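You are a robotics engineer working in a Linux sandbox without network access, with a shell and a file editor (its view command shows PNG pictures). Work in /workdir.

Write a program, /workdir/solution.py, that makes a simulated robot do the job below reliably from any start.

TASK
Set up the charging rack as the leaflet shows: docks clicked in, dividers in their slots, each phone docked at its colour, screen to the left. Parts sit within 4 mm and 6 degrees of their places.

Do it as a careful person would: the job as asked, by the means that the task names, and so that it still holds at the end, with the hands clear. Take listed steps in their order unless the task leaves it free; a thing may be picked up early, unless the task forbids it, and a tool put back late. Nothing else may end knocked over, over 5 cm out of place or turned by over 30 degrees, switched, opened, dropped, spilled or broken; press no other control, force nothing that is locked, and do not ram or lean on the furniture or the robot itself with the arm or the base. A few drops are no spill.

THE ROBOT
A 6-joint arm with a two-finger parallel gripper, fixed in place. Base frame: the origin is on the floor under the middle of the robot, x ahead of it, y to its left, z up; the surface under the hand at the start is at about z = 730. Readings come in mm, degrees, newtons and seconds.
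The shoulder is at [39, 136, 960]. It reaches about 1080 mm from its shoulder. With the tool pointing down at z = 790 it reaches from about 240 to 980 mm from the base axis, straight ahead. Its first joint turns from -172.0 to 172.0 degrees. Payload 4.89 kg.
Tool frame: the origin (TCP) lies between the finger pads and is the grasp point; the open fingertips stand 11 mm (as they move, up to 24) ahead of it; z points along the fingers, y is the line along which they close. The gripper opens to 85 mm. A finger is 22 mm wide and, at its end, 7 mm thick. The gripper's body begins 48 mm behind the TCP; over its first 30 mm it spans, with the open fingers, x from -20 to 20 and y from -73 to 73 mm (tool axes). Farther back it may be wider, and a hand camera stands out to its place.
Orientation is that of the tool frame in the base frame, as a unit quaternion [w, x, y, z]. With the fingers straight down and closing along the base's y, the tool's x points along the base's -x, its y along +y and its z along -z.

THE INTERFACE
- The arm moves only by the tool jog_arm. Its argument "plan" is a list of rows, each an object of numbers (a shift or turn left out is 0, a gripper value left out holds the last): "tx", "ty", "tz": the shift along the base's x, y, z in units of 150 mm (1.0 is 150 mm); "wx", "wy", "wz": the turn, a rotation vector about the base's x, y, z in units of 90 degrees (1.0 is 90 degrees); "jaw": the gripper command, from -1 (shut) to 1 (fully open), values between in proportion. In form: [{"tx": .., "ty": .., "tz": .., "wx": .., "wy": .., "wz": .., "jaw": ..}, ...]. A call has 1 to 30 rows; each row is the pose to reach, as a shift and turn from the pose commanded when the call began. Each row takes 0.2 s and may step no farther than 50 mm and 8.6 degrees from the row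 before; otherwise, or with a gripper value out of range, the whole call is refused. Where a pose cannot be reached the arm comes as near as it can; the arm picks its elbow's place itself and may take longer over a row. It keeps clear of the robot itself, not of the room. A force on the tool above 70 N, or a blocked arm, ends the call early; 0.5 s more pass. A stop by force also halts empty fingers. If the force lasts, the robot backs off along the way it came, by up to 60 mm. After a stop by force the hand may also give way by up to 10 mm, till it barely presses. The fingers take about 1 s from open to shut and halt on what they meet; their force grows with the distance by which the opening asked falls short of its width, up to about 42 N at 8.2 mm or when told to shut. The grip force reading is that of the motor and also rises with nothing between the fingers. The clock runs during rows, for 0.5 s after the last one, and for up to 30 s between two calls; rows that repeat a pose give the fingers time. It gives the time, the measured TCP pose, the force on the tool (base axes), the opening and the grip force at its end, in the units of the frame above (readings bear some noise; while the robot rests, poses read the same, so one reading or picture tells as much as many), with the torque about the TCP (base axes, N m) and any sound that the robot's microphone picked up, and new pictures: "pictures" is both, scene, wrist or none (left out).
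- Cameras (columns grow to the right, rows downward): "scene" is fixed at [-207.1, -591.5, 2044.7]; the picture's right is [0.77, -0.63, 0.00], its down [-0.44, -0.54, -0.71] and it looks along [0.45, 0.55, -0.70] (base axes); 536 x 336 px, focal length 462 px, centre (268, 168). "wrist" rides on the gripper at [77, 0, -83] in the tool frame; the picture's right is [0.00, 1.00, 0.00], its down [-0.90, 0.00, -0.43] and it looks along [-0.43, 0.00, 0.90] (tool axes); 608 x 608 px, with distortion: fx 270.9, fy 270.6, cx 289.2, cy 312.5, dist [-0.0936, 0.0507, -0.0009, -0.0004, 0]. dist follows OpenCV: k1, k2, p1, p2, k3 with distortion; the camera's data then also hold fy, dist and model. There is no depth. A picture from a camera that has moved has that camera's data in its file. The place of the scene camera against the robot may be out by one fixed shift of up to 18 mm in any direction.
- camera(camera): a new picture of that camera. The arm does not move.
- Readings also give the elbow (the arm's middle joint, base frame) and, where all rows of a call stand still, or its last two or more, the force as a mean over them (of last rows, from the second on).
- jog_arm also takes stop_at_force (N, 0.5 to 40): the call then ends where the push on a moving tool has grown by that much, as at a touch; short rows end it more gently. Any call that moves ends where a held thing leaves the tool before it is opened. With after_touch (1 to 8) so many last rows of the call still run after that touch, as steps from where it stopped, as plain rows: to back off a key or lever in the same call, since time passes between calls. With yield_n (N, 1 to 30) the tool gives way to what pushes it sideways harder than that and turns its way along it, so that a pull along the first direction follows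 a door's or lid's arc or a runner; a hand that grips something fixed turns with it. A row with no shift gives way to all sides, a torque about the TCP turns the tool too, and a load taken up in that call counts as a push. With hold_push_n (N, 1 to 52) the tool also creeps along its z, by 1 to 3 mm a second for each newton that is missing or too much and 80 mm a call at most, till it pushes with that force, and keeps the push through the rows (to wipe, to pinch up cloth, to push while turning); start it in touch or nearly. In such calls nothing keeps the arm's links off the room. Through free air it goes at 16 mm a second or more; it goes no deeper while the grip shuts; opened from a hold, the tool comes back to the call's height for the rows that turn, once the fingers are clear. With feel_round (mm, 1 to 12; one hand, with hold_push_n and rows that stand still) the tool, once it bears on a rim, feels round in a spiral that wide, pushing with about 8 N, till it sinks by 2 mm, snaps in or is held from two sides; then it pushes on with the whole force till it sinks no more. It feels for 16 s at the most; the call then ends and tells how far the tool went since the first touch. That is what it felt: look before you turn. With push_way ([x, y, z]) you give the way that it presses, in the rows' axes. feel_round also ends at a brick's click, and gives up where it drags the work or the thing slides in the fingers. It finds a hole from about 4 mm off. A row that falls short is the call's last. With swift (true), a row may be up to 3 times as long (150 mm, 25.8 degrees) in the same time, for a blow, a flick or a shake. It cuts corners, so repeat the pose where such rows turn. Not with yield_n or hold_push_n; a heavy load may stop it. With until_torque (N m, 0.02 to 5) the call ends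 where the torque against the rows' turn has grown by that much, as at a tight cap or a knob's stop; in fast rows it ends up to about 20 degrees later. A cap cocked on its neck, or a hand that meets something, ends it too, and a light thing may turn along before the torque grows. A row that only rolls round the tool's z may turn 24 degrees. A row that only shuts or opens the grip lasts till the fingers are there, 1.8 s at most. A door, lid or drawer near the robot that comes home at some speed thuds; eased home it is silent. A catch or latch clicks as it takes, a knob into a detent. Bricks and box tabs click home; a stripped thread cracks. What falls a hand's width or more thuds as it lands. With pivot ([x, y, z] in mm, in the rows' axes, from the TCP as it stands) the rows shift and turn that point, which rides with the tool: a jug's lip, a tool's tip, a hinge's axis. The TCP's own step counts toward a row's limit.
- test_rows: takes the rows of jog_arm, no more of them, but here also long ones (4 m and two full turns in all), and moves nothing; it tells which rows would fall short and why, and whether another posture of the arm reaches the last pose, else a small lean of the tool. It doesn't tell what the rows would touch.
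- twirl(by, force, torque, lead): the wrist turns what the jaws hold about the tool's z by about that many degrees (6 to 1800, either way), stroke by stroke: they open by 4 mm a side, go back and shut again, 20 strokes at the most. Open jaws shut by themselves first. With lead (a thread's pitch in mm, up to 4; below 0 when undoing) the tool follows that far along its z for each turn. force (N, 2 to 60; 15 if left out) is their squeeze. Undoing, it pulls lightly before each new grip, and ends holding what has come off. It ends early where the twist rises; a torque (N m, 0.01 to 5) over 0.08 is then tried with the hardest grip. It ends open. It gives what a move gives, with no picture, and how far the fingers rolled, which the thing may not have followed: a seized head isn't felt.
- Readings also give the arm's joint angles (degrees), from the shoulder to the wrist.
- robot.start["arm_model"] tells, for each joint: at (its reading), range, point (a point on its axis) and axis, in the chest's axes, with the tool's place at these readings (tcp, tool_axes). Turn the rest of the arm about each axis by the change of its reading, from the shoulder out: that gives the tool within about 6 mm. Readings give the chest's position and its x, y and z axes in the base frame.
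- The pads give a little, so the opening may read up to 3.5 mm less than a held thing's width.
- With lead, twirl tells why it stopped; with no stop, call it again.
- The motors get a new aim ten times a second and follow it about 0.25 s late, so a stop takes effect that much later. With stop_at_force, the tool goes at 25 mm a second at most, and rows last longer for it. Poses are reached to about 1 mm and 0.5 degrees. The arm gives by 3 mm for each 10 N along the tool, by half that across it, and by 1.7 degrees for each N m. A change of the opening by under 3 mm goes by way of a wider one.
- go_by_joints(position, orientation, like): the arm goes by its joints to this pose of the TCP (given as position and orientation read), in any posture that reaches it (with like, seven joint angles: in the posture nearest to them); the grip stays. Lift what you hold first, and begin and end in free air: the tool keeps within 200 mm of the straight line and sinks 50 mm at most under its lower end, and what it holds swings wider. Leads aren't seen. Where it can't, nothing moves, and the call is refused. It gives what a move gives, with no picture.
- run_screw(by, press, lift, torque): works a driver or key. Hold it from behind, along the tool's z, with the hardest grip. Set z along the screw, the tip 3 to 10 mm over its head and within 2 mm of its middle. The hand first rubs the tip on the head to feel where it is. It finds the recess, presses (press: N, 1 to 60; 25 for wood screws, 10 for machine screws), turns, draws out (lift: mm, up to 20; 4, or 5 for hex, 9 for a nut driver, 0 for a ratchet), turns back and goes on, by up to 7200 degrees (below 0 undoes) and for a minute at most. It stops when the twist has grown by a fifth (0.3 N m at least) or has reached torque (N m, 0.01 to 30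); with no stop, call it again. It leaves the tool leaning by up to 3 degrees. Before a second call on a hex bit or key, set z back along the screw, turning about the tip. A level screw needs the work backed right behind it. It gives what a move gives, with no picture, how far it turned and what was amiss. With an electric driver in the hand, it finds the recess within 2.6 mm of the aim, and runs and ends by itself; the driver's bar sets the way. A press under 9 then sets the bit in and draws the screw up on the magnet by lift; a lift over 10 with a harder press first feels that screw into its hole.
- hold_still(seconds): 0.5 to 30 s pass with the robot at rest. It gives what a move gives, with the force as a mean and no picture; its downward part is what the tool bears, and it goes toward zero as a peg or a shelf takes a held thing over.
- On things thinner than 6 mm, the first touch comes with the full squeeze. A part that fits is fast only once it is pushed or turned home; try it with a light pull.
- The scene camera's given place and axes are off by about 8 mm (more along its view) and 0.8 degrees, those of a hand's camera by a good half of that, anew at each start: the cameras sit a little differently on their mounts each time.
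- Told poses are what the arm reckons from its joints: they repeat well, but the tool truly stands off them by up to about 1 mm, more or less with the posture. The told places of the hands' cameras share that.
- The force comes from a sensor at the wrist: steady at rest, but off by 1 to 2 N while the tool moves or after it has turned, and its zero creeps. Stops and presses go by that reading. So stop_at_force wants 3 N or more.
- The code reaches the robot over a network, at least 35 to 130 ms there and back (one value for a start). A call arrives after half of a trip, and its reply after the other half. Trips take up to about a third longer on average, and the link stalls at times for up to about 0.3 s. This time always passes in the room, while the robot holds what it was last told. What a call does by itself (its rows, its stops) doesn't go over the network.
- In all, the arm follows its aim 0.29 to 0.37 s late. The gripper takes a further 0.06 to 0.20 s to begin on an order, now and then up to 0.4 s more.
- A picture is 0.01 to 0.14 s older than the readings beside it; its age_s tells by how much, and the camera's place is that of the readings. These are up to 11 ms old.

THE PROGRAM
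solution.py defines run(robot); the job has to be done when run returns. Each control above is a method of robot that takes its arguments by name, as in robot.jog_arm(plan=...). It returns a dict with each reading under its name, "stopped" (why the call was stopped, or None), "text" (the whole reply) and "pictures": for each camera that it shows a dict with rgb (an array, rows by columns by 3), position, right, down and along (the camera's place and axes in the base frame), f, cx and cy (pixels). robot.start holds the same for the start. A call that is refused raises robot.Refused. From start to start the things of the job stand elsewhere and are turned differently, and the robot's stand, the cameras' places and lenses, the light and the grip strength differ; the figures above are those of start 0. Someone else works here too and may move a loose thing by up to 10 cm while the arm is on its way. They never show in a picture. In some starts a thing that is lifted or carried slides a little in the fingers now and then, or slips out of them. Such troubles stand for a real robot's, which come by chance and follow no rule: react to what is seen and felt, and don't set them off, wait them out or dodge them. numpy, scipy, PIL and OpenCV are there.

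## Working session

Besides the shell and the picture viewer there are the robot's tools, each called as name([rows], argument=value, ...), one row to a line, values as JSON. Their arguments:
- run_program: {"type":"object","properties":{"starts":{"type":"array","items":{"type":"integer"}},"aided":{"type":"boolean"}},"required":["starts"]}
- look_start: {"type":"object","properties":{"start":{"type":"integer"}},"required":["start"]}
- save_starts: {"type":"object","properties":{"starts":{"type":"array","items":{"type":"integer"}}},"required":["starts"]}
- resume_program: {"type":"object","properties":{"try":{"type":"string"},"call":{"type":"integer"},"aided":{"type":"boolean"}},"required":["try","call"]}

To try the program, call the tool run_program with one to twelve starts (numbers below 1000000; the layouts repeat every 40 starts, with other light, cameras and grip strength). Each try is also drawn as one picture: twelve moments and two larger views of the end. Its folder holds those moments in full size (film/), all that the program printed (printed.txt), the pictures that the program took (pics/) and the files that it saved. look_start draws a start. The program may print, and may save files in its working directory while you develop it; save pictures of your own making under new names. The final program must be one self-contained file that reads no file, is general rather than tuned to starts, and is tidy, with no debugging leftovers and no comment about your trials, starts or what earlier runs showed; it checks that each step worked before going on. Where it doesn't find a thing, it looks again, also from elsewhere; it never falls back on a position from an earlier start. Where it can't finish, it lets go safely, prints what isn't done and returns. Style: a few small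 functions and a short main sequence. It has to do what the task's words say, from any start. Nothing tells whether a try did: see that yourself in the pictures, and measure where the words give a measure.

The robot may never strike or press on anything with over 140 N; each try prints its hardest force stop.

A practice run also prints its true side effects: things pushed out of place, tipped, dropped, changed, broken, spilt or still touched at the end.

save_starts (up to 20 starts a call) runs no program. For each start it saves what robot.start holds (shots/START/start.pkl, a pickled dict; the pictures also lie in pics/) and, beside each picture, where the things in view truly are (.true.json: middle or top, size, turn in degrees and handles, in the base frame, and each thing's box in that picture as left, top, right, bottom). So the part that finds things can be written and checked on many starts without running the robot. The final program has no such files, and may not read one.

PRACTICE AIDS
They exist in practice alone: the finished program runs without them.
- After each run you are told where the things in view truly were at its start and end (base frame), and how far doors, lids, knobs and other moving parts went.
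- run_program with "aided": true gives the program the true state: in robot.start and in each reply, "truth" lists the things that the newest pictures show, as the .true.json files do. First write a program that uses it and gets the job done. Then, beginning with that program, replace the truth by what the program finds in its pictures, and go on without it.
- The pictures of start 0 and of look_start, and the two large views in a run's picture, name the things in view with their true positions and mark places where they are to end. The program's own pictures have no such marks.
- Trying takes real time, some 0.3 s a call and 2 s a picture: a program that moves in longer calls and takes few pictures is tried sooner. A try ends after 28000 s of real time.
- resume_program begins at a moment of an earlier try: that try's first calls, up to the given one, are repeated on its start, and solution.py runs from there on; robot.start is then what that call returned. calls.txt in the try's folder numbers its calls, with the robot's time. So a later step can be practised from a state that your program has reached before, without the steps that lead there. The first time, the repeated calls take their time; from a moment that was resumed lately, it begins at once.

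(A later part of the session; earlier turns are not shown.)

```bash
cd /workdir && ls && wc -l src/*.py && cat src/a_base.py src/b_arm.py
```

```text
ba0.py
build.py
dev.py
exp1.py
exp_head.py
geo0.py
kit.py
lib.py
mont.py
pics
py
reach0.py
runs
shots
solution.py
src
start0
tmp
  106 src/a_base.py
  153 src/b_arm.py
   99 src/bb_view.py
  107 src/c_things.py
  259 src/d_see.py
  724 total
"""Sets up the charging rack: six docks, seven dividers, then six phones.

Lengths are in mm and angles in degrees. A pose is a 4 x 4 matrix. A box is a
4 x 4 matrix too: it maps the cube from -1 to 1 onto the box.
"""
import itertools

import cv2
import numpy as np
from scipy import ndimage
from scipy.optimize import least_squares
from scipy.spatial.transform import Rotation

inv = np.linalg.inv
norm = np.linalg.norm
UP = np.array([0.0, 0.0, 1.0])
CORNERS = np.array(list(itertools.product((-1.0, 1.0), repeat=3)))


class Trouble(Exception):
    """A step did not work."""


# ---------------------------------------------------------------- geometry

def shift(x=0.0, y=0.0, z=0.0):
    pose = np.eye(4)
    pose[:3, 3] = x, y, z
    return pose


def turn(x=0.0, y=0.0, z=0.0):
    """The pose that turns by the rotation vector (x, y, z)."""
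    pose = np.eye(4)
    pose[:3, :3] = cv2.Rodrigues(np.radians([x, y, z], dtype=float))[0]
    return pose


def nudge(step):
    """The pose of a shift and a rotation vector, six numbers in all."""
    return shift(*step[:3]) @ turn(*step[3:])


def turn_of(pose):
    return Rotation.from_matrix(pose[:3, :3]).as_rotvec(degrees=True)


def step_of(pose):
    return np.r_[pose[:3, 3], turn_of(pose)]


def place(pose):
    return pose[..., :3, 3]


def placed_at(pose, point):
    moved = pose.copy()
    moved[:3, 3] = point
    return moved


def mapped(pose, points):
    return np.asarray(points) @ np.swapaxes(pose[..., :3, :3], -1, -2) + (
        place(pose)[..., None, :] if pose.ndim > 2 else place(pose))


def unit(vectors):
    return vectors / np.maximum(norm(vectors, axis=-1, keepdims=True), 1e-9)


def heading(vector):
    return np.degrees(np.arctan2(vector[1], vector[0]))


def wrapped(angle):
    return (angle + 180) % 360 - 180


def box(size, centre=(0, 0, 0)):
    return shift(*centre) @ np.diag([*np.divide(size, 2), 1])


def free_run(movers, way, obstacles, margin, run_up=np.inf):
    """How far the boxes `movers`, coming from `run_up` back, get along `way`
    before one of them is within `margin` of one of the boxes `obstacles`."""
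    a, b = np.broadcast_arrays(movers[:, None], obstacles[None])
    apart = place(b) - place(a)
    a, b = a[..., :3, :3], b[..., :3, :3]
    of_a, of_b = unit(a.swapaxes(-1, -2)), unit(b.swapaxes(-1, -2))
    across = np.cross(of_a[:, :, :, None], of_b[:, :, None]).reshape(*a.shape[:2], 9, 3)
    axes = np.concatenate([of_a, of_b, unit(across + 1e-6)], axis=2)
    room = np.abs(axes @ a).sum(-1) + np.abs(axes @ b).sum(-1) + margin
    speed = axes @ way
    ahead = (axes * apart[:, :, None]).sum(-1) * np.where(speed < 0, -1, 1)
    speed = np.abs(speed) + 1e-9
    enter, leave = ((ahead - room) / speed).max(-1), ((ahead + room) / speed).min(-1)
    return enter[(enter < leave) & (leave > -run_up)].min(initial=np.inf)


def ray_hits(into, eye, rays):
    """How far along each ray from `eye` a box begins; `into` is the box's inverse."""
    start = mapped(into, eye[None])
    rays = rays @ np.swapaxes(into[..., :3, :3], -1, -2) + 1e-12
    enter = ((-np.sign(rays) - start) / rays).max(-1)
    leave = ((np.sign(rays) - start) / rays).min(-1)
    return np.where((enter < leave) & (enter > 0), enter, np.inf)


# ---------------------------------------------------------------- the arm

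DOWN = turn(y=180)
FULL_GAP = 85.0
PAD_WIDTH, PAD_LENGTH = 22.0, 37.5


def tip_ahead(gap):
    """How far the fingertips stand ahead of the TCP at this opening."""
    return np.sqrt(57.5 ** 2 - (gap / 2 - 5.7) ** 2) - 33.0


def hand_boxes(gap):
    """The hand in the tool frame: the camera, the body and the links of both fingers."""
    g, tip, shut = gap / 2, tip_ahead(gap), 1 - gap / FULL_GAP
    crank = (62 - 7 * shut ** 2, -88 + 24 * shut)
    links = [((g + 3.5, tip), (g + 3.5, tip - 38), 7, PAD_WIDTH),
             ((g + 10, tip - 6), (g + 10, tip - 40), 7, 16),
             ((g + 7.5, tip - 39), (13, -80), 13, 39),
             ((g + 3, tip - 44), (g + 31, tip - 48), 11, 29),
             ((g + 24, tip - 42), (crank[0], crank[1] - 7), 15, 32)]
    boxes = [box((64, 28, 46), (68, 0, -105)), box((40, 70, 52), (0, 0, -78)),
             box((40, 124, 40), (0, 0, -84)), box((76, 76, 100), (0, 0, -152)),
             box((26, 32, 42), (-42, 0, -103))]
    for (start, end, thick, wide), side in itertools.product(links, (1, -1)):
        (y0, z0), (y1, z1) = np.multiply([start, end], [side, 1])
        boxes.append(shift(0, (y0 + y1) / 2, (z0 + z1) / 2) @ turn(x=heading((y1 - y0, z1 - z0)))
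                     @ box((wide, np.hypot(y1 - y0, z1 - z0), thick)))
    return np.array(boxes)


def pointing(spin=0.0, outward=0.0, sideways=0.0):
    """The tool pointing down, leant and then spun about the vertical."""
    return turn(z=spin) @ turn(x=sideways, y=-outward) @ DOWN


def lean_of(tool):
    return np.degrees(np.arccos(np.clip(-tool[2, 2], -1, 1)))


class Reach:
    """Where the wrist stands for a pose of the tool, and whether the arm gets there."""

    def __init__(self, start):
        model = start["arm_model"]
        points, axes = np.array(model["point"]), np.array(model["axis"])
        flat = points - np.outer(points @ axes[1], axes[1])
        self.shoulder = start["chest position"] + np.r_[points[0, :2], points[1, 2]]
        self.longest = norm(flat[3] - flat[1]) + norm(flat[4] - flat[3]) - 9
        self.aside = (points[6] - points[0]) @ axes[1]
        self.wrist = abs((points[6] - points[5]) @ axes[5])
        self.hand = (model["tcp"] - points[5]) @ axes[6]
        self.roll_limit = model["range"][6][1] - 4

    def posture(self, tool):
        """The wrist's three joints, the arm's bearing and the last joint's angle."""
        last = place(tool) - self.hand * tool[:3, 2]
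        out = last - self.shoulder
        bearing = heading(out) - np.degrees(np.arcsin(min(1, self.aside / norm(out[:2]))))
        left = turn(z=bearing)[:3, 1]
        back = unit(np.cross(tool[:3, 2], left))
        middle = last - self.wrist * back
        roll = heading((-tool[:3, 0] @ back, tool[:3, 1] @ back))
        return np.array([last, middle, middle - self.aside * left]), bearing, roll

    def excess(self, tool):
        """By how much the arm is too short for the pose."""
        return norm(self.posture(tool)[0][2] - self.shoulder) - self.longest

    def allows(self, tool):
        joints, _, roll = self.posture(tool)
        return 300 < norm(joints[2] - self.shoulder) < self.longest and abs(roll) < self.roll_limit

    def pulled_in(self, tool):
        """The pose, moved level toward the robot as far as needed to be in reach."""
        for _ in range(3):
            inward = unit((self.shoulder - self.posture(tool)[0][2]) * [1, 1, 0])
            tool = shift(*inward * max(0, self.excess(tool))) @ tool
        return tool

    def wrist_boxes(self, tool):
        joints, bearing, _ = self.posture(tool)
        return np.array([shift(*joint) @ turn(z=bearing) @ box((104, 104, 104)) for joint in joints])

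    def angles(self, tool):
        """The arguments of `pointing` for the pose, with the spin that the last joint allows."""
        _, bearing, roll = self.posture(tool)
        x, y, z, w = Rotation.from_matrix((tool @ DOWN)[:3, :3]).as_quat()
        spin = bearing - roll + wrapped(2 * heading((w, z)) - bearing + roll)
        lean = turn_of(turn(z=-spin) @ tool @ DOWN)
        return np.array([spin, -lean[1], lean[0]])

    def line(self, start, end, step=42.0):
        """The poses after `start` on the straight way to `end`, each a row apart."""
        a, b = self.angles(start), self.angles(end)
        way = place(end) - place(start)
        swing = abs(b[0] - a[0]) + norm(b[1:] - a[1:])
        count = int(max(norm(way) / step, swing / 8.0)) + 1
        return [self.pulled_in(shift(*(place(start) + way * t)) @ pointing(*(a + (b - a) * t)))
                for t in np.arange(1, count) / count] + [end]


class Arm:
    """Moves the tool and keeps the newest readings."""

    def __init__(self, robot):
        self.robot = robot
        self.reach = Reach(robot.start)
        self.mount = np.eye(4)
        self.take(robot.start)

    def take(self, reply):
        self.reply = reply
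        self.gap = reply["finger_gap"]
        self.stopped = reply["stopped"]
        self.tool = shift(*reply["position"])
        self.tool[:3, :3] = Rotation.from_quat(np.roll(reply["orientation"], -1)).as_matrix()

    def follow(self, poses, gap=None, **options):
        """Goes through the poses and tells whether it got to the last one."""
        base, poses = self.tool, list(poses)
        while poses:
            rows = []
            for pose in poses[:30]:
                numbers = np.r_[(place(pose) - place(base)) / 150, turn_of(pose @ inv(base)) / 90]
                rows.append(dict(zip(("tx", "ty", "tz", "wx", "wy", "wz"), numbers.tolist())))
                if gap is not None:
                    rows[-1]["jaw"] = self.jaw(gap)
            self.take(self.robot.jog_arm(plan=rows, **options))
            if self.stopped:
                return False
            base, poses = poses[:30][-1], poses[30:]
        return True

    def go(self, *stops, step=42.0, **options):
        """Goes straight from stop to stop and comes to rest."""
        poses = [self.tool]
        for stop in stops:
            poses += self.reach.line(poses[-1], stop, step)
        return self.follow(poses[1:] + poses[-1:], **options)

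    @staticmethod
    def jaw(gap):
        return float(np.clip(2 * gap / FULL_GAP - 1, -1, 1))

    def grip(self, gap):
        self.take(self.robot.jog_arm(plan=[{"jaw": self.jaw(gap)}]))

    def view(self):
        picture = self.robot.camera(camera="wrist")["pictures"]["wrist"]
        return View(picture, self.mount, self.tool, self.gap)
```

```bash
cd /workdir && cat src/bb_view.py src/c_things.py
```

```text
# ---------------------------------------------------------------- pictures

# Paints as seen beside the table: logs of red / green, blue / green and brightness,
# each against the table's, and their spreads.
LOOKS = {
    "table": ((0.0, 0.0, -0.05), (0.022, 0.022, 0.3)),
    "wood": ((0.38, -0.25, -0.65), (0.04, 0.055, 0.4)),
    "grey": ((0.1, 0.125, -0.05), (0.02, 0.022, 0.25)),
    "white": ((0.155, 0.055, 0.15), (0.028, 0.028, 0.35)),
    "shade": ((0.15, 0.045, -0.7), (0.035, 0.035, 0.3)),
    "black": ((0.13, 0.08, -1.2), (0.06, 0.06, 0.45)),
    "glass": ((0.15, 0.05, -1.6), (0.15, 0.15, 0.4)),
    "red": ((1.15, 0.01, -0.3), (0.17, 0.05, 0.25)),
    "blue": ((-0.28, 0.6, -0.3), (0.11, 0.09, 0.3)),
    "green": ((-0.53, -0.41, -0.3), (0.1, 0.07, 0.25)),
    "yellow": ((0.32, -1.05, 0.0), (0.04, 0.25, 0.25)),
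    "purple": ((0.48, 0.68, -0.2), (0.08, 0.12, 0.25)),
}
PAINTS = list(LOOKS)


def tones(image):
    """Each pixel's two log colour ratios and log brightness, against the table's."""
    red, green, blue = np.moveaxis(cv2.GaussianBlur(image, (0, 0), 0.7) + 8, -1, 0)
    tone = np.log(np.stack([red / green, blue / green, red + green + blue], -1))
    greenish = (np.abs(tone[..., :2].sum(-1) + 0.3) < 0.15) & (tone[..., :2].max(-1) < 0.03) & (green > 60)
    return tone - np.median(tone[greenish], axis=0)


def likeness(tone):
    """For each paint, how well each pixel matches it, as a log likelihood."""
    fits = [-3.5 * np.log1p((((tone - np.float32(mean)) / np.float32(spread)) ** 2).sum(-1) / 4)
            - np.float32(np.log(np.prod(spread))) for mean, spread in LOOKS.values()]
    return np.logaddexp(fits, np.float32(-1.0))


class View:
    """A picture from the hand's camera; `mount` corrects the camera's told pose."""

    def __init__(self, picture, mount, tool, gap):
        axes = np.transpose([picture["right"], picture["down"], picture["along"]])
        self.told = shift(*picture["position"])
        self.told[:3, :3] = Rotation.from_matrix(axes).as_matrix()
        self.pose = self.told @ mount
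        self.focal = np.array([picture["f"], picture["fy"]])
        self.centre = np.array([picture["cx"], picture["cy"]])
        self.dist = np.array(picture["dist"])
        self.image = picture["rgb"].astype(np.float32)
        self.like = likeness(tones(self.image))
        self.tool = tool
        self.hand = tool @ hand_boxes(gap)[1:]

    @property
    def eye(self):
        return place(self.pose)

    def pixels(self, points):
        """Column and row of each point; far outside for a point behind the camera."""
        x, y, z = np.moveaxis((points - self.eye) @ self.pose[:3, :3], -1, 0)
        z = np.maximum(z, 1.0)
        x, y = x / z, y / z
        k1, k2, p1, p2, _ = self.dist
        r = x * x + y * y
        gain = 1 + k1 * r + k2 * r * r + 2 * (p1 * y + p2 * x)
        return np.stack([x * gain + p2 * r, y * gain + p1 * r], -1) * self.focal + self.centre

    def inside(self, pixels, border=0):
        return ((pixels >= border) & (pixels <= np.subtract(self.image.shape[1::-1], border + 1))).all(-1)

    def sees(self, points, boxes):
        """Which points are in the picture and hidden neither by the boxes nor by the hand."""
        rays = points - self.eye
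        first = ray_hits(inv(np.concatenate([boxes, self.hand])), self.eye, unit(rays)).min(0)
        return self.inside(self.pixels(points), 6) & (first > norm(rays, axis=1) - 1.0)

    def rays(self, step):
        """The direction of every `step`-th pixel."""
        grid = np.dstack(np.mgrid[:self.image.shape[0]:step, :self.image.shape[1]:step][::-1])
        flat = cv2.undistortPoints(((grid - self.centre) / self.focal).reshape(-1, 1, 2), np.eye(3), self.dist)
        return unit(np.insert(flat.reshape(grid.shape), 2, 1, axis=-1)) @ self.pose[:3, :3].T

    def expected(self, things):
        """Range and paint that the things, the hand and the table would give each pixel."""
        rays = self.rays(2)
        depth = np.full(rays.shape[:2], np.inf)
        paint = np.zeros(depth.shape, int)
        pieces = [(piece @ box((2.2, 2.2, 2.2)), 0) for piece in self.hand]
        pieces += [piece for thing in things for piece in zip(thing.pose @ thing.shape.boxes, thing.shape.paints)]
        for piece, colour in pieces:
            corners = np.clip(self.pixels(mapped(piece, CORNERS)) / 2, -99, 9999).astype(int)
            (left, top), (right, bottom) = np.maximum([corners.min(0) - 8, corners.max(0) + 8], 0)
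            window = np.s_[top:bottom, left:right]
            hits = ray_hits(inv(piece), self.eye, rays[window])
            paint[window][hits < depth[window]] = colour
            depth[window] = np.minimum(depth[window], hits)
        return [cv2.resize(layer.astype(np.float32), self.image.shape[1::-1], interpolation=cv2.INTER_NEAREST)
                for layer in (depth, paint)]


# ---------------------------------------------------------------- the things

TABLE = 730.0
PHONE_ORDER = ("red", "blue", "green", "yellow", "white", "purple")


class Shape:
    """Painted boxes, the main one first. `marks` are flat and lie on the main one.
    Turned by one of `flips`, the shape looks much the same."""

    def __init__(self, kind, solids, marks=(), flips=(), rounded=0.0, grain=6.0):
        self.kind, self.rounded, self.flips = kind, rounded, [np.eye(4), *flips]
        self.paints = np.array([PAINTS.index(paint) for _, paint in [*solids, *marks]])
        self.boxes = np.array([piece for piece, _ in [*solids, *marks]])
        self.solids = self.boxes[:len(solids)]
        self.size = 2 * np.diag(self.boxes[0])[:3]
        self.corners = mapped(self.solids, CORNERS).reshape(-1, 3)
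        self.spots = self.spread_spots(grain)
        self.edges = self.spread_edges(grain * 0.6)

    def spread_spots(self, grain):
        """Points all over the surface: place, outward area and paint."""
        rows = []
        for solid, paint in zip(self.solids, self.paints):
            size = 2 * np.diag(solid)[:3]
            for axis, side in itertools.product(range(3), (-1, 1)):
                ticks = [[side] if k == axis else middles(size[k], grain) for k in range(3)]
                points = mapped(solid, list(itertools.product(*ticks)))
                area = np.eye(3)[axis] * side * size.prod() / size[axis] / len(points)
                rows += [[*point, *area, paint] for point in points]
        rows = np.array(rows)
        for mark, paint in list(zip(self.boxes, self.paints))[len(self.solids):]:
            rows[np.abs(mapped(inv(mark), rows[:, :3])).max(1) < 1, 6] = paint
        return rows[:, :3], rows[:, 3:6], rows[:, 6].astype(int)

    def spread_edges(self, grain):
        """Points along the edges: place, the normals of the two faces, and the box's number."""
        rows = []
        for index, piece in enumerate(self.boxes):
            radius = self.rounded if index == 0 else 0.0
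            half = np.diag(piece)[:3] - radius
            for axis, s, t in itertools.product(range(3), (-1, 1), (-1, 1)):
                way, a, b = np.roll(np.eye(3), -axis, axis=0) * [[1], [s], [t]]
                reach = half[axis] - 1.5 - 1.5 * radius
                rows += [[*(place(piece) + half * (a + b) + way * reach * tick), *a, *b, index]
                         for tick in middles(2 * reach, grain) if PAINTS[self.paints[index]] != "glass"]
        rows = np.array(rows)
        return rows[:, :3], rows[:, 3:6], rows[:, 6:9], rows[:, 9].astype(int)


def middles(length, grain):
    """The middles of the pieces, about `grain` long, of a length; scaled to -1..1."""
    count = int(np.ceil(max(length, 0) / grain))
    return (2 * np.arange(count) + 1) / max(count, 1) - 1


def row(count, pitch):
    """Places along y, from left to right."""
    return pitch * ((count - 1) / 2 - np.arange(count))


def phone_shape(colour):
    return Shape("phone", [(box((58, 9, 122)), colour)],
                 [(box((52, 0.1, 112), (0, 4.5, 0)), "glass")],
                 [turn(x=180), turn(y=180), turn(z=180)], rounded=2.5, grain=8)


class Holder(Shape):
    """A wooden block with a row of places for parts of these shapes."""

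    def __init__(self, width, length, parts, count, pitch, height):
        super().__init__("holder", [(box((width, length, 18), (0, 0, -9)), "wood")], grain=10)
        self.parts = parts
        self.places = [shift(0, y, height) for y in row(count, pitch)]


DOCK = Shape("dock", [(box((66, 18, 25)), "white"), (box((12, 4, 9), (0, 0, -17)), "white")],
             [(box((58.5, 9.6, 0.1), (0, 0, 12.5)), "shade")],
             [turn(x=90), turn(x=180), turn(x=-90)], grain=4)
DIVIDER = Shape("divider", [(box((70, 4, 62)), "black")], flips=[turn(y=90)], grain=7)
PHONES = [phone_shape(colour) for colour in PHONE_ORDER]
RACK = Shape("rack", [(box((100, 330, 21), (-6, 0, -10.5)), "grey")],
             [(box((70.3, 4.3, 0.1), (0, y, 0)), "black") for y in row(7, 50)]
             + [(box((12.1, 4.6, 0.1), (0, y, 0)), "black") for y in row(6, 50)]
             + [(box((13, 30, 0.1), (-45.45, y, 0)), colour) for y, colour in zip(row(6, 50), PHONE_ORDER)],
             grain=12)
LEAFLET = Shape("leaflet", [(box((2, 420, 297), (1, 0, 148.5)), "white")], grain=20)
LEAFLET_FOOT = Shape("leaflet", [(box((2, 420, 100), (1, 0, 50)), "white")], grain=15)
HOLDERS = [Holder(73, 240, PHONES, 6, 42, 48), Holder(60, 282, [DOCK], 6, 50, 12.5),
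           Holder(84, 222, [DIVIDER], 7, 32, 18)]


class Thing:
    """A shape at a pose in the base frame."""

    def __init__(self, shape, pose):
        self.shape, self.pose = shape, pose

    @property
    def solids(self):
        return self.pose @ self.shape.solids


def solids_of(things):
    return np.concatenate([np.empty((0, 4, 4))] + [thing.solids for thing in things])
```

```bash
cd /workdir && cat src/d_see.py
```

```text
# ---------------------------------------------------------------- finding things

class Evidence:
    """What the views show beyond the things that are known."""

    def __init__(self, views, known):
        self.layers = []
        for view in views:
            depth, paint = view.expected(known)
            before = np.take_along_axis(view.like, paint.astype(int)[None], 0)
            gain = np.tanh((view.like - before) / 3)
            gain[PAINTS.index("glass")] *= 0.3
            self.layers.append((view, depth, gain))

    def gains(self, points, paints):
        """For each view: which points it shows, and how much better the paints suit them."""
        for view, depth, gain in self.layers:
            pixels = view.pixels(points)
            seen = view.inside(pixels)
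            u, v = np.moveaxis(np.where(seen[..., None], pixels + 0.5, 0).astype(int), -1, 0)
            seen &= norm(points - view.eye, axis=-1) < depth[v, u] + 2
            yield view, seen, gain[paints, v, u]

    def weigh(self, shape, poses):
        """For each pose of the shape: the pixels that speak for it less those against it,
        and the pixels that have a say."""
        spots, areas, paints = shape.spots
        points, areas = mapped(poses, spots), areas @ np.swapaxes(poses[:, :3, :3], 1, 2)
        net, voting = 0.0, 0.0
        for view, seen, gain in self.gains(points, paints):
            back = view.eye - points
            size = seen * np.maximum((areas * back).sum(-1), 0) / norm(back, axis=-1) ** 3 * view.focal.prod()
            net, voting = net + (size * gain).sum(-1), voting + (size * (0.8 * np.abs(gain) + 0.2)).sum(-1)
        return net, voting

    def seeds(self, shape, heights, around, radius, count):
        """Separate points near `around` where the views agree on the shape's paint."""
        span = np.arange(-radius, radius + 1, 5.0)
        grid = np.stack(np.meshgrid(span + around[0], span + around[1], heights, indexing="ij"), -1)
        votes = [(seen * gain, seen) for _, seen, gain in self.gains(grid, shape.paints[0])]
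        score = sum(vote for vote, _ in votes) / (sum(seen for _, seen in votes) + 0.5)
        score = ndimage.gaussian_filter(score, (shape.size.max() / 60,) * 2 + (0,))
        peaks = (score == ndimage.maximum_filter(score, (9, 9, 99))) & (score > 0.1)
        return grid[peaks][np.argsort(-score[peaks])[:count]]

    def climb(self, shape, poses, spread, keep=1, rounds=14, brood=20):
        """The best thing that small random steps from the `keep` best of `poses` lead to."""
        chance = np.random.default_rng(0)
        poses = np.array(poses)
        poses = poses[np.argsort(-self.weigh(shape, poses)[0])[:keep]]
        for scale in np.geomspace(1, 0.1, rounds):
            steps = chance.normal(size=(brood, len(poses), 6)) * spread * scale
            steps *= chance.random(steps.shape) < 0.6
            steps[0] = 0
            trials = stepped(poses, steps)
            if spread[2]:
                trials = above_table(shape, trials)
            score = self.weigh(shape, trials.reshape(-1, 4, 4))[0].reshape(brood, -1)
            poses = trials[score.argmax(0), np.arange(len(poses))]
        return Thing(shape, poses[score.max(0).argmax()])

    def worth(self, thing):
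        return self.weigh(thing.shape, thing.pose[None])[0][0]

    def support(self, thing):
        """From 1, where all its pixels speak for the thing, to -1, where all speak against it."""
        net, voting = self.weigh(thing.shape, thing.pose[None])
        return net[0] / (voting[0] + 50)


def stepped(poses, steps):
    """The poses, turned about their own places and shifted; both in the base's axes."""
    moved = np.broadcast_to(poses, steps.shape[:-1] + (4, 4)).copy()
    turns = Rotation.from_rotvec(steps[..., 3:].reshape(-1, 3), degrees=True).as_matrix()
    moved[..., :3, :3] = turns.reshape(*steps.shape[:-1], 3, 3) @ moved[..., :3, :3]
    moved[..., :3, 3] += steps[..., :3]
    return moved


def above_table(shape, poses):
    """The poses, raised where the shape would sink into the table."""
    poses[..., 2, 3] += np.maximum(TABLE - mapped(poses, shape.corners)[..., 2].min(-1), 0)
    return poses


def outline(view, thing, others):
    """The visible points of the thing's outline, their outward directions and their paints."""
    points, a, b, index = thing.shape.edges
    radius, paints = thing.shape.rounded * (index == 0), thing.shape.paints[index]
    points, a, b = mapped(thing.pose, points), a @ thing.pose[:3, :3].T, b @ thing.pose[:3, :3].T
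    back = view.eye - points
    outward = unit(np.cross(np.cross(a, b), back))
    outward *= np.sign((outward * (a + b)).sum(1))[:, None]
    keep = (a * back).sum(1) * (b * back).sum(1) < 0
    points, outward = (points + radius[:, None] * outward)[keep], outward[keep]
    own = thing.solids[int(thing.shape.rounded > 0):]
    seen = view.sees(points, np.concatenate([others, own])) & view.sees(points + 1.5 * outward, others)
    return points[seen], outward[seen], np.cross(a, b)[keep][seen], paints[keep][seen]


def match_edges(view, thing, others, span):
    """Finds the thing's outline in the picture, up to `span` mm from where it is expected.
    Gives the points in the thing's frame, their pixels and the edges' normals there."""
    points, outward, along, paints = outline(view, thing, others)
    at = view.pixels(points)
    tangent = unit(view.pixels(points + along) - at)
    normal = view.pixels(points + outward) - at
    normal -= tangent * (normal * tangent).sum(1)[:, None]
    reach = np.clip(span * norm(normal, axis=1), 1.5, 14)[:, None]
    normal = unit(normal)
    ticks = np.arange(-17, 17.1, 0.5)
    lines = (at[:, None] + ticks[:, None] * normal[:, None])[None] + np.multiply.outer([-1, 0, 1], tangent)[:, :, None]
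    v, u = lines[..., 1], lines[..., 0]
    colour = np.stack([ndimage.map_coordinates(view.image[..., k], [v, u], order=1).mean(0) for k in range(3)], -1)
    own = ndimage.map_coordinates(view.like, [np.broadcast_to(paints[:, None], u[1].shape), v[1], u[1]], order=1)
    slope = norm(ndimage.gaussian_filter1d(colour, 1.5, axis=1, order=1), axis=2)
    leaves = np.clip((np.roll(own, 4, axis=1) - np.roll(own, -4, axis=1)) / 3, 0.02, 1)
    peak = (slope >= np.roll(slope, 1, axis=1)) & (slope > np.roll(slope, -1, axis=1)) & (np.abs(ticks) <= reach)
    score = peak * np.sqrt(slope) * leaves * np.exp(-(ticks / reach) ** 2)
    best, rows = score.argmax(1), np.arange(len(points))
    low, top, high = (slope[rows, best + k] for k in (-1, 0, 1))
    offset = ticks[best] + 0.25 * (low - high) / np.minimum(low - 2 * top + high, -1e-6)
    found = (score[rows, best] > 0.2) & (top > 2.5)
    return mapped(inv(thing.pose), points[found]), (at + offset[:, None] * normal)[found], normal[found], len(points)


def misfits(view, pose, match):
    points, pixels, normals, _ = match
    return ((view.pixels(mapped(pose, points)) - pixels) * normals).sum(1)


def softened(errors, scale):
    """Errors whose squares add up to a cost that outliers hardly raise."""
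    return np.sign(errors) * np.sqrt(np.log1p((errors / scale) ** 2))


def fit(things, views, known, slack, spans=(4, 2.5, 1.5), frame=None):
    """Moves the things, as one body, onto their edges in the views. `slack` tells how far
    they are likely to be off along and about the axes of `frame`, by default the first's own.
    Gives the share of the outline that matches in the end."""
    frame = things[0].pose if frame is None else frame
    starts, step = [thing.pose for thing in things], np.zeros(6)

    def poses(step):
        return [frame @ nudge(step * slack) @ inv(frame) @ start for start in starts]

    def errors(step):
        moved = poses(step)
        return np.concatenate([misfits(view, moved[k], match) for view, k, match in matches])

    for span in spans:
        matches = [(view, k, match_edges(view, thing, solids_of(set(known) - {thing}), span))
                   for view in views for k, thing in enumerate(things)]
        trust = np.sqrt(40 / (40 + len(errors(step))))
        step = least_squares(lambda step: np.r_[trust * softened(errors(step), 0.25 * span + 0.3), step], step).x
        for thing, pose in zip(things, poses(step)):
            thing.pose = pose
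    return (np.abs(errors(step)) < 1).sum() / (sum(match[3] for _, _, match in matches) + 3)


def calibrate(rack, views, known):
    """Fits the rack's pose together with the camera's seat on the hand, and gives the latter."""
    start, step = rack.pose, np.zeros(12)

    def errors(step):
        rack.pose = start @ nudge(step[:6] * [9, 9, 9, 0.2, 0.2, 3])
        for view in views:
            view.pose = view.told @ nudge(step[6:] * [5, 5, 5, 0.5, 0.5, 0.5])
        return np.concatenate([misfits(view, rack.pose, match) for view, match in zip(views, matches)])

    for spans in ((6, 3, 2), None, None):
        matches = []
        for view in views:
            seen = Thing(RACK, rack.pose)
            if spans:
                seen = Evidence([view], []).climb(RACK, [rack.pose], (8, 8, 0, 0, 0, 1))
                fit([seen], [view], known, [5, 5, 5, 0.5, 0.5, 1], spans)
            matches.append(match_edges(view, seen, solids_of(set(known) - {rack}), 1.5))
        step = least_squares(lambda step: np.r_[softened(errors(step), 3 if spans else 0.7), step], step).x
        left = errors(step)
    dbg('calibrated', step[6:] * [5, 5, 5, 0.5, 0.5, 0.5], step_of(rack.pose), np.median(np.abs(left)), len(left))
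    return inv(views[0].told) @ views[0].pose


def standing(evidence, shape, height, spins, around):
    """Likely things of this shape that stand flat, with their origin at `height`."""
    offsets = list(itertools.product((-20, 20), range(-90, 91, 30), [0]))
    return [evidence.climb(shape, [shift(*seed) @ turn(z=spin) @ shift(*offset)
                                   for spin in spins for offset in offsets], (12, 12, 0, 0, 0, 6), keep=2)
            for seed in evidence.seeds(shape, [height], around, 450, 8)]


def find_holder(views, known, shape, around):
    """The holder of this shape, or None."""
    evidence = Evidence(views, known)

    def merit(holder):
        parts = [[evidence.support(Thing(part, holder.pose @ spot)) for spot in shape.places] for part in shape.parts]
        return min(evidence.support(holder), np.max(parts, axis=1).mean())

    found = standing(evidence, shape, TABLE + 18, range(0, 180, 15), around)
    holder = max(found, key=merit, default=None)
    dbg('holder', np.array(sorted(map(merit, found)))[::-1])
    if holder is None or merit(holder) < 0.25:
        return None
    dbg('holder', step_of(holder.pose)[[0,1,5]])
    fit([holder], views, known, [4, 8, 0.3, 0.1, 0.1, 2], (10, 6, 3, 2))
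    dbg('holder', step_of(holder.pose)[[0,1,5]])
    return holder


def stock(views, known, holder):
    """The parts that stand in a holder; they all face the same way."""
    evidence = Evidence(views, known)
    rows = [[max((Thing(shape, holder.pose @ spot @ turn(z=spin)) for shape in holder.shape.parts), key=evidence.worth)
             for spot in holder.shape.places] for spin in (0, 180)]
    dbg('stock', [round(sum(map(evidence.worth, parts))) for parts in rows])
    parts = max(rows, key=lambda parts: sum(map(evidence.worth, parts)))
    dbg('stock', *[PAINTS[part.shape.paints[0]][0] + '%.1f' % evidence.support(part) for part in parts])
    parts = [part for part in parts if evidence.support(part) > 0.1]
    fit([holder, *parts], views, [*known, *parts], [3, 3, 0.3, 0.1, 0.1, 1.5])
    return parts


def find_loose(views, known, shape, around, radius):
    """The likeliest part of this shape that lies about, or None."""
    evidence = Evidence(views, known)
    chance = np.random.default_rng(1)
    found = []
    for seed in evidence.seeds(shape, TABLE + np.array([5, 15, 30, 50]), around, radius, 3):
        steps = np.c_[chance.normal(size=(1200, 3)) * shape.size.max() / [7, 7, 14],
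                      Rotation.random(1200, rng=chance).as_rotvec(degrees=True)]
        found.append(evidence.climb(shape, above_table(shape, stepped(shift(*seed), steps)), (5, 5, 3, 12, 12, 12), 10))
    best = max(found, key=evidence.worth, default=None)
    dbg('loose', np.array([evidence.support(f) for f in found]), np.array([evidence.worth(f) for f in found]))
    if best is None or evidence.support(best) < 0.4:
        return None
    rivals = []
    for flip in shape.flips:
        rival = evidence.climb(shape, above_table(shape, np.array([best.pose @ flip] * 3)), (3, 3, 2, 8, 8, 8), 3)
        rivals.append((fit([rival], views, known, [3, 3, 3, 6, 6, 6], (3, 2, 1.5)), evidence.support(rival), evidence.worth(rival), rival))
    dbg('rivals', np.array([r[:3] for r in rivals]).T)
    return max(rivals, key=lambda r: r[0] * r[2])[-1]


def find_leaflets(views, known, around):
    """The leaflets, which lean back on their stands."""
    span = range(-720, 721, 40)
    poses = [shift(around[0] + x, around[1] + y, TABLE) @ turn(y=28) for x in span for y in span if abs(x) < 450]
    leaflets = []
    for _ in range(2):
        evidence = Evidence(views, known + leaflets)
        foot = evidence.climb(LEAFLET_FOOT, poses, (20, 20, 0, 0, 0, 3), keep=4)
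        if evidence.support(foot) > 0.4:
            leaflets.append(Thing(LEAFLET, foot.pose))
            fit(leaflets[-1:], views, known, [8, 8, 0.1, 0.02, 0.1, 1], (12, 8, 5, 3), shift(*place(foot.pose)))
    return leaflets
```

```bash
cd /workdir && cat build.py dev.py kit.py lib.py exp1.py reach0.py py mont.py
```

```text
import sys,glob,re
# usage: build.py [final | dev | exp FILE] [resume_log n]
mode=sys.argv[1] if len(sys.argv)>1 else 'dev'
files=sorted(glob.glob('/workdir/src/*.py'))
rest=sys.argv[2:]
if mode=='exp': files=[f for f in files if not f.endswith('z_job.py') or 'withjob' in open(rest[0]).read()]+[rest[0]]; rest=rest[1:]
t=''.join(open(f).read() for f in files)
if mode=='final':
    t=re.sub(r'(?m)^\s*dbg\(.*\)\n','',t) if False else ''.join(l for l in t.splitlines(True) if not l.lstrip().startswith('dbg('))
else:
    d=open('/workdir/dev.py').read()
    if rest: d=d.replace('_RESUME=None',f'_RESUME=({rest[0]!r},{int(rest[1])})')
    t+=d
open('/workdir/solution.py','w').write(t); print(len(t.splitlines()),'lines')


# ---------------------------------------------------------------- development wrapper
import pickle as _pickle, time as _time, traceback as _tb, sys as _sys, os as _os
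_run = run
class _Recorder:
    def __init__(s, robot, replay=None):
        s.r=robot; s.Refused=robot.Refused; s.replay=replay or []; s.n=0
        s.f=open('log.pkl','wb')
        s.start=s.replay[0][2] if s.replay else robot.start
        _pickle.dump(('start',{},s.start),s.f)
    def __getattr__(s,name):
        def call(**kw):
            s.n+=1
            rep=s.replay[s.n][2] if s.n<len(s.replay) else getattr(s.r,name)(**kw)
            if s.n<len(s.replay) and s.replay[s.n][0]!=name: raise RuntimeError('replay out of step at %d'%s.n)
            _pickle.dump((name,kw,rep),s.f); s.f.flush()
            _REC['last']=rep if 'time' in rep else _REC.get('last'); _REC['n']=s.n
            return rep
        return call
_REC={}
def _load(path):
    out=[]
    with open(path,'rb') as f:
        while True:
            try: out.append(_pickle.load(f))
            except EOFError: return out
_DF=[]
def dbg(*a):
    if not _DF: _DF.append(open(_os.environ.get('DBG','debug.txt'),'w'))
    np.set_printoptions(precision=2,suppress=True,linewidth=200)
    print(f"[{_REC.get('n')} t={(_REC.get('last') or {}).get('time')} cpu={_time.process_time():.0f}]",*[round(float(x),2) if isinstance(x,(float,np.floating)) else x for x in a],file=_DF[0],flush=True)
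_RESUME=None
def run(robot):
    replay=_load(_RESUME[0])[:_RESUME[1]+1] if _RESUME else None
    _run(_Recorder(robot,replay))
import sys; sys.path.insert(0,'/workdir')
from lib import *
exec(compile(source(os.environ.get('UPTO','y')),'SRC','exec'))
def views(run,mount=np.eye(4),which=None):
    a=Arm.__new__(Arm); out=[]
    P=pics(run)
    for last,p in (P if which is None else [P[k] for k in which]):
        a.take(last); out.append(View(p,mount,a.tool,a.gap))
    return out
def draw(view,things,scale=1,crop=None,known=None):
    im=cv2.resize(view.image[...,::-1].astype(np.uint8),None,fx=scale,fy=scale,interpolation=cv2.INTER_CUBIC)
    for t in things:
        p=outline(view,t,solids_of(set(known or things)-{t}))[0]
        for u,v in view.pixels(p): cv2.circle(im,(int(((u+.5)*scale-.5)*16),int(((v+.5)*scale-.5)*16)),10,(255,0,255),-1,cv2.LINE_AA,4)
    return im if crop is None else im[int(crop[1]*scale):int(crop[3]*scale),int(crop[0]*scale):int(crop[2]*scale)]
def around_crop(view,things,point,size=70,out=300,known=None):
    s=out/(2*size); im=draw(view,things,s,known=known); u,v=(view.pixels(np.array(point,float))*s).astype(int)
    im=cv2.copyMakeBorder(im,out,out,out,out,cv2.BORDER_CONSTANT); u=np.clip(u,-out//2,im.shape[1]-2*out+out//2); v=np.clip(v,-out//2,im.shape[0]-2*out+out//2)
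    return im[v+out-out//2:v+out+out//2,u+out-out//2:u+out+out//2]
def classes(v):
    pal=np.array([(150,200,150),(40,90,140),(160,140,130),(255,255,255),(120,120,120),(0,0,0),(60,0,60),(0,0,255),(255,0,0),(0,160,0),(0,255,255),(255,0,160),(0,128,255)],np.uint8)
    c=v.like[:12].argmax(0); c[v.like[:12].max(0)<0]=12; return pal[c]
ALL=[RACK,DOCK,DIVIDER,LEAFLET,*PHONES,*HOLDERS]
def pack(things): return [(ALL.index(t.shape),t.pose) for t in things]
def unpack(rows): return [Thing(ALL[k],p) for k,p in rows]
import pickle,glob,sys,os,time
import numpy as np, cv2
from mont import mont
np.set_printoptions(precision=2,suppress=True,linewidth=200)
def load(path):
    out=[]
    with open(path,'rb') as f:
        while True:
            try: out.append(pickle.load(f))
            except (EOFError,pickle.UnpicklingError): return out
def pics(run):
    L=load(run+'/log.pkl'); out=[]; last=None
    for n,kw,r in L:
        if 'position' in r: last=r
        if n!='start' and r.get('pictures') and 'wrist' in r['pictures']: out.append((last,r['pictures']['wrist']))
    return out
def dbg(*a): print(*[round(float(x),2) if isinstance(x,(float,np.floating)) else x for x in a])
def source(upto='z'):
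    return ''.join(open(f).read() for f in sorted(glob.glob('/workdir/src/*.py')) if os.path.basename(f)[0]<=upto)

def View(*a): return None
EYE=np.array([77,0,-82.4])
def looking(target,dist,spin=0,outward=0,sideways=0,aim=5):
    t=pointing(spin,outward,sideways)
    d=t[:3,:3]@np.array([-np.sin(np.radians(aim)),0,np.cos(np.radians(aim))])
    return placed_at(t,np.array(target)-dist*d-t[:3,:3]@EYE)
def run(robot):
    arm=Arm(robot); T={}
    def look(p,tag):
        p=arm.reach.pulled_in(p)
        if p[2,3]<885: p=shift(z=885-p[2,3])@p
        p=arm.reach.pulled_in(p)
        ok=arm.go(p); r=robot.camera(camera='wrist')
        for t in r.get('truth',[]): T[(t['name'],tuple(t['centre']))]=t
        dbg(tag,ok,place(p),arm.reach.angles(p),place(arm.tool)-place(p))
    for t in robot.start['truth']: T[(t['name'],tuple(t['centre']))]=t
    look(shift(560,280,1080)@pointing(0,15),'over')
    look(looking((720,20,730),330,-20,15),'right')
    look(looking((800,300,730),330,0,20),'mid')
    look(looking((720,580,730),330,30,15),'left')
    ph=np.array([t['centre'] for t in T.values() if 'phone' in t['name']]); dv=np.array([t['centre'] for t in T.values() if 'divider' in t['name']])
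    c=(ph.mean(0)+dv.mean(0))/2; c[2]=751
    for s,o,d in ((0,0,230),(85,0,220),(0,30,230),(-85,0,220),(0,-15,230)):
        look(looking(c,d,s,o),'cal')
    look(looking(dv.mean(0),220,-60,10),'div')
    look(looking(ph.mean(0),200,70,10),'ph')
    loose=[t for t in T.values() if 'dock' in t['name'] and (t['tilt']>3 or abs(t['centre'][2]-756)>2)]
    for t in loose[:1]:
        for s,o in ((10,25),(60,20),(-40,20)): look(looking(t['centre'],220,s,o,aim=15),'loose')
    _pickle.dump(list(T.values()),open('truth.pkl','wb'))
import json,pickle,numpy as np
from scipy.spatial.transform import Rotation as Rot
np.set_printoptions(precision=1,suppress=True,linewidth=160)
def things(s):
    T={}
    for c in ['scene','wrist']:
        for t in json.load(open(f'shots/{s}/pics/000_{c}.true.json'))['things']: T[(t['name'],tuple(t['centre']))]=t
    return list(T.values())
def stretch(p,z):
    W=p-242*z-np.array([60,0,960.]); r=np.hypot(*W[:2]); a=np.arctan2(W[1],W[0])-np.arcsin(134.5/r)
    n=np.array([-np.sin(a),np.cos(a),0]); o=np.cross(z,n); o/=np.linalg.norm(o)
    return np.linalg.norm(W-134.5*n-100*o)
if __name__=='__main__':
  for s in (0,1,2):
    m=pickle.load(open(f'shots/{s}/start.pkl','rb'))['arm_model']; P=np.array(m['point']);A=np.array(m['axis'])
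    n=A[1]; f=lambda v:np.linalg.norm(v-n*(v@n))
    print(f(P[3]-P[1]),f(P[4]-P[3]),(P[6]-P[0])@n,f(P[6]-P[4]),(np.array(m['tcp'])-P[5])@A[6],(P[6]-P[5])@A[5],m['range'])
  for s in range(40):
    out=[]
    for t in things(s):
        c=np.array(t['centre'],float); c[2]=t['foot_top_z'][1]
        if stretch(c,np.array([0,0,-1.]))>805:
            res=[]
            for yaw in (t['yaw'],t['yaw']+90):
                ax=np.array([np.cos(np.radians(yaw)),np.sin(np.radians(yaw)),0]); need=None
                for tilt in sorted(range(-60,61,2),key=abs):
                    if stretch(c,Rot.from_rotvec(ax*np.radians(tilt)).apply([0,0,-1.]))<808: need=tilt;break
                res.append(need)
            out.append(f"{t['name'][-11:]} {c[:2]} y{t['yaw']} t{t['tilt']} str{stretch(c,np.array([0,0,-1.])):.0f} {res}")
    if out: print(s,*out,sep='\n   ')
#!/bin/sh
cd /workdir; PYTHONPATH=/workdir:$PYTHONPATH exec python -W ignore "$@"
import sys, cv2, numpy as np
def mont(files, cols, out, scale=1.0, crop=None):
    ims=[]
    for f in files:
        im=cv2.imread(f) if isinstance(f,str) else f
        if crop: im=im[crop[1]:crop[3],crop[0]:crop[2]]
        ims.append(cv2.resize(im,None,fx=scale,fy=scale,interpolation=cv2.INTER_CUBIC if scale>1 else cv2.INTER_AREA))
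    h=max(i.shape[0] for i in ims); w=max(i.shape[1] for i in ims)
    rows=(len(ims)+cols-1)//cols
    M=np.zeros((rows*h,cols*w,3),np.uint8)
    for k,i in enumerate(ims):
        M[(k//cols)*h:(k//cols)*h+i.shape[0],(k%cols)*w:(k%cols)*w+i.shape[1]]=i
    cv2.imwrite(out,M)
if __name__=='__main__':
    mont(sys.argv[4:],int(sys.argv[2]),sys.argv[1],float(sys.argv[3]))
```

```bash
cd /workdir && ls runs tmp | head -120 && cat tmp/t3.py tmp/t6.py && cat tmp/t2.py
```

```text
runs:
002_start1
004_start0
005_start0
006_start0
007_start41
007_start42
007_start43
007_start44
008_start0
009_start36
010_start100
010_start103
010_start105
010_start111
010_start113
010_start117
010_start82
010_start85
010_start86
010_start90
010_start97
010_start99

tmp:
S.pkl
a.png
b.png
cal.pkl
known.pkl
m.png
m2.png
t1.py
t2.py
t3.py
t4.py
t5.py
t6.py
from kit import *
import kit
C=pickle.load(open('tmp/cal.pkl','rb')); out={}; ims=[]
kit.dbg=lambda *a: print(*a[1:],end=' ') if a[0] in ('stock',) else None
for r in sorted(glob.glob('runs/010_*'+(sys.argv[1] if len(sys.argv)>1 else ''))):
    V=views(r,C[r][0],(0,1,2,3,9)); known=[Thing(RACK,C[r][1])]; T=pickle.load(open(r+'/truth.pkl','rb')); t0=time.time()
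    print(r); c=place(known[0].pose)
    for sh in HOLDERS: known.append(find_holder(V,known,sh,c))
    known+=find_leaflets(V,known,c); print([step_of(t.pose)[[0,1,5]] for t in known[4:]])
    for h in known[1:4]:
        ps=stock(V,known,h); known+=ps
        e=[]
        for p in ps:
            t=min([t for t in T if p.shape.kind in t['name']],key=lambda t:norm(t['centre']-place(p.pose)))
            e.append(np.r_[place(p.pose)-t['centre'],(heading(p.pose[:3,1])-t['yaw']+90)%180-90])
            if p.shape.kind=='phone' and (PAINTS[p.shape.paints[0]] not in t['name'] or p.pose[0,1]>0): print('WRONG',t['name'])
        print(np.median(e,0) if h.shape is not HOLDERS[1] else round(time.time()-t0))
    out[r]=pack(known)
pickle.dump(out,open('tmp/known.pkl','wb'))
from kit import *
import kit
C=pickle.load(open('tmp/cal.pkl','rb')); K=pickle.load(open('tmp/known.pkl','rb')); ims=[]
kit.dbg=lambda *a: print('   ',*[str(x).replace('\n','') for x in a]) if len(sys.argv)>1 else None
for r in sorted(glob.glob('runs/010_*'+(sys.argv[1] if len(sys.argv)>1 else ''))):
    V=views(r,C[r][0],(0,1,2,3)); known=unpack(K[r]); T=pickle.load(open(r+'/truth.pkl','rb')); t0=time.time()
    h=[t for t in known if t.shape is HOLDERS[1]][0]; print(r)
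    for k in range(6-sum(t.shape is DOCK for t in known)):
        d=find_loose(V,known,DOCK,place(h.pose),280)
        if d is None: print('  none'); break
        known.append(d); c=mapped(d.pose,[0,0,-4.5]); t=min([t for t in T if 'dock' in t['name']],key=lambda t:norm(t['centre']-c))
        print('  ',c,c-t['centre'],'tilt',round(np.degrees(np.arccos(d.pose[2,2]))),t['tilt'],'yaw',round(heading(d.pose[:3,1])%180),t['yaw']%180,round(time.time()-t0))
        v=min(V[1:],key=lambda v:norm(v.pixels(c)-(290,200))); ims.append(around_crop(v,[d],c,45,225,known))
mont(ims,8,'tmp/m.png')
import sys; sys.path.insert(0,'/workdir')
from lib import *
exec(source('d'))
def views(run,mount=np.eye(4)):
    a=Arm.__new__(Arm); out=[]
    for last,p in pics(run):
        a.take(last); out.append(View(p,mount,a.tool,a.gap))
    return out
def draw(view,things,scale=1,crop=None,known=None):
    im=cv2.resize(view.image[...,::-1].astype(np.uint8),None,fx=scale,fy=scale,interpolation=cv2.INTER_CUBIC)
    for t in things:
        p=outline(view,t,solids_of(set(known or things)-{t}))[0]
        for u,v in view.pixels(p): cv2.circle(im,(int(((u+.5)*scale-.5)*16),int(((v+.5)*scale-.5)*16)),12,(255,0,255),-1,cv2.LINE_AA,4)
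    return im if crop is None else im[int(crop[1]*scale):int(crop[3]*scale),int(crop[0]*scale):int(crop[2]*scale)]
if __name__=='__main__':
  out={}
  for r in sorted(glob.glob('runs/010_*')):
    t0=time.time(); V=views(r); t1=time.time()
    rack=flat_search(Evidence(V[:1],[]),RACK,751,(650,280),400,range(-30,31,15))
    s=Evidence(V[:1],[]).support(rack); t2=time.time()
    q=fit([rack],V[:1],[],[8,8,8,.5,.5,3],(8,5,3,2))
    print(r,step_of(rack.pose),round(s,2),round(q,2))
    m=calibrate(rack,[V[0]]+V[4:9],[]); print('   ',np.diff([t0,t1,t2,time.time()]))
    out[r]=(m,rack.pose)
  pickle.dump(out,open('tmp/cal.pkl','wb'))
```

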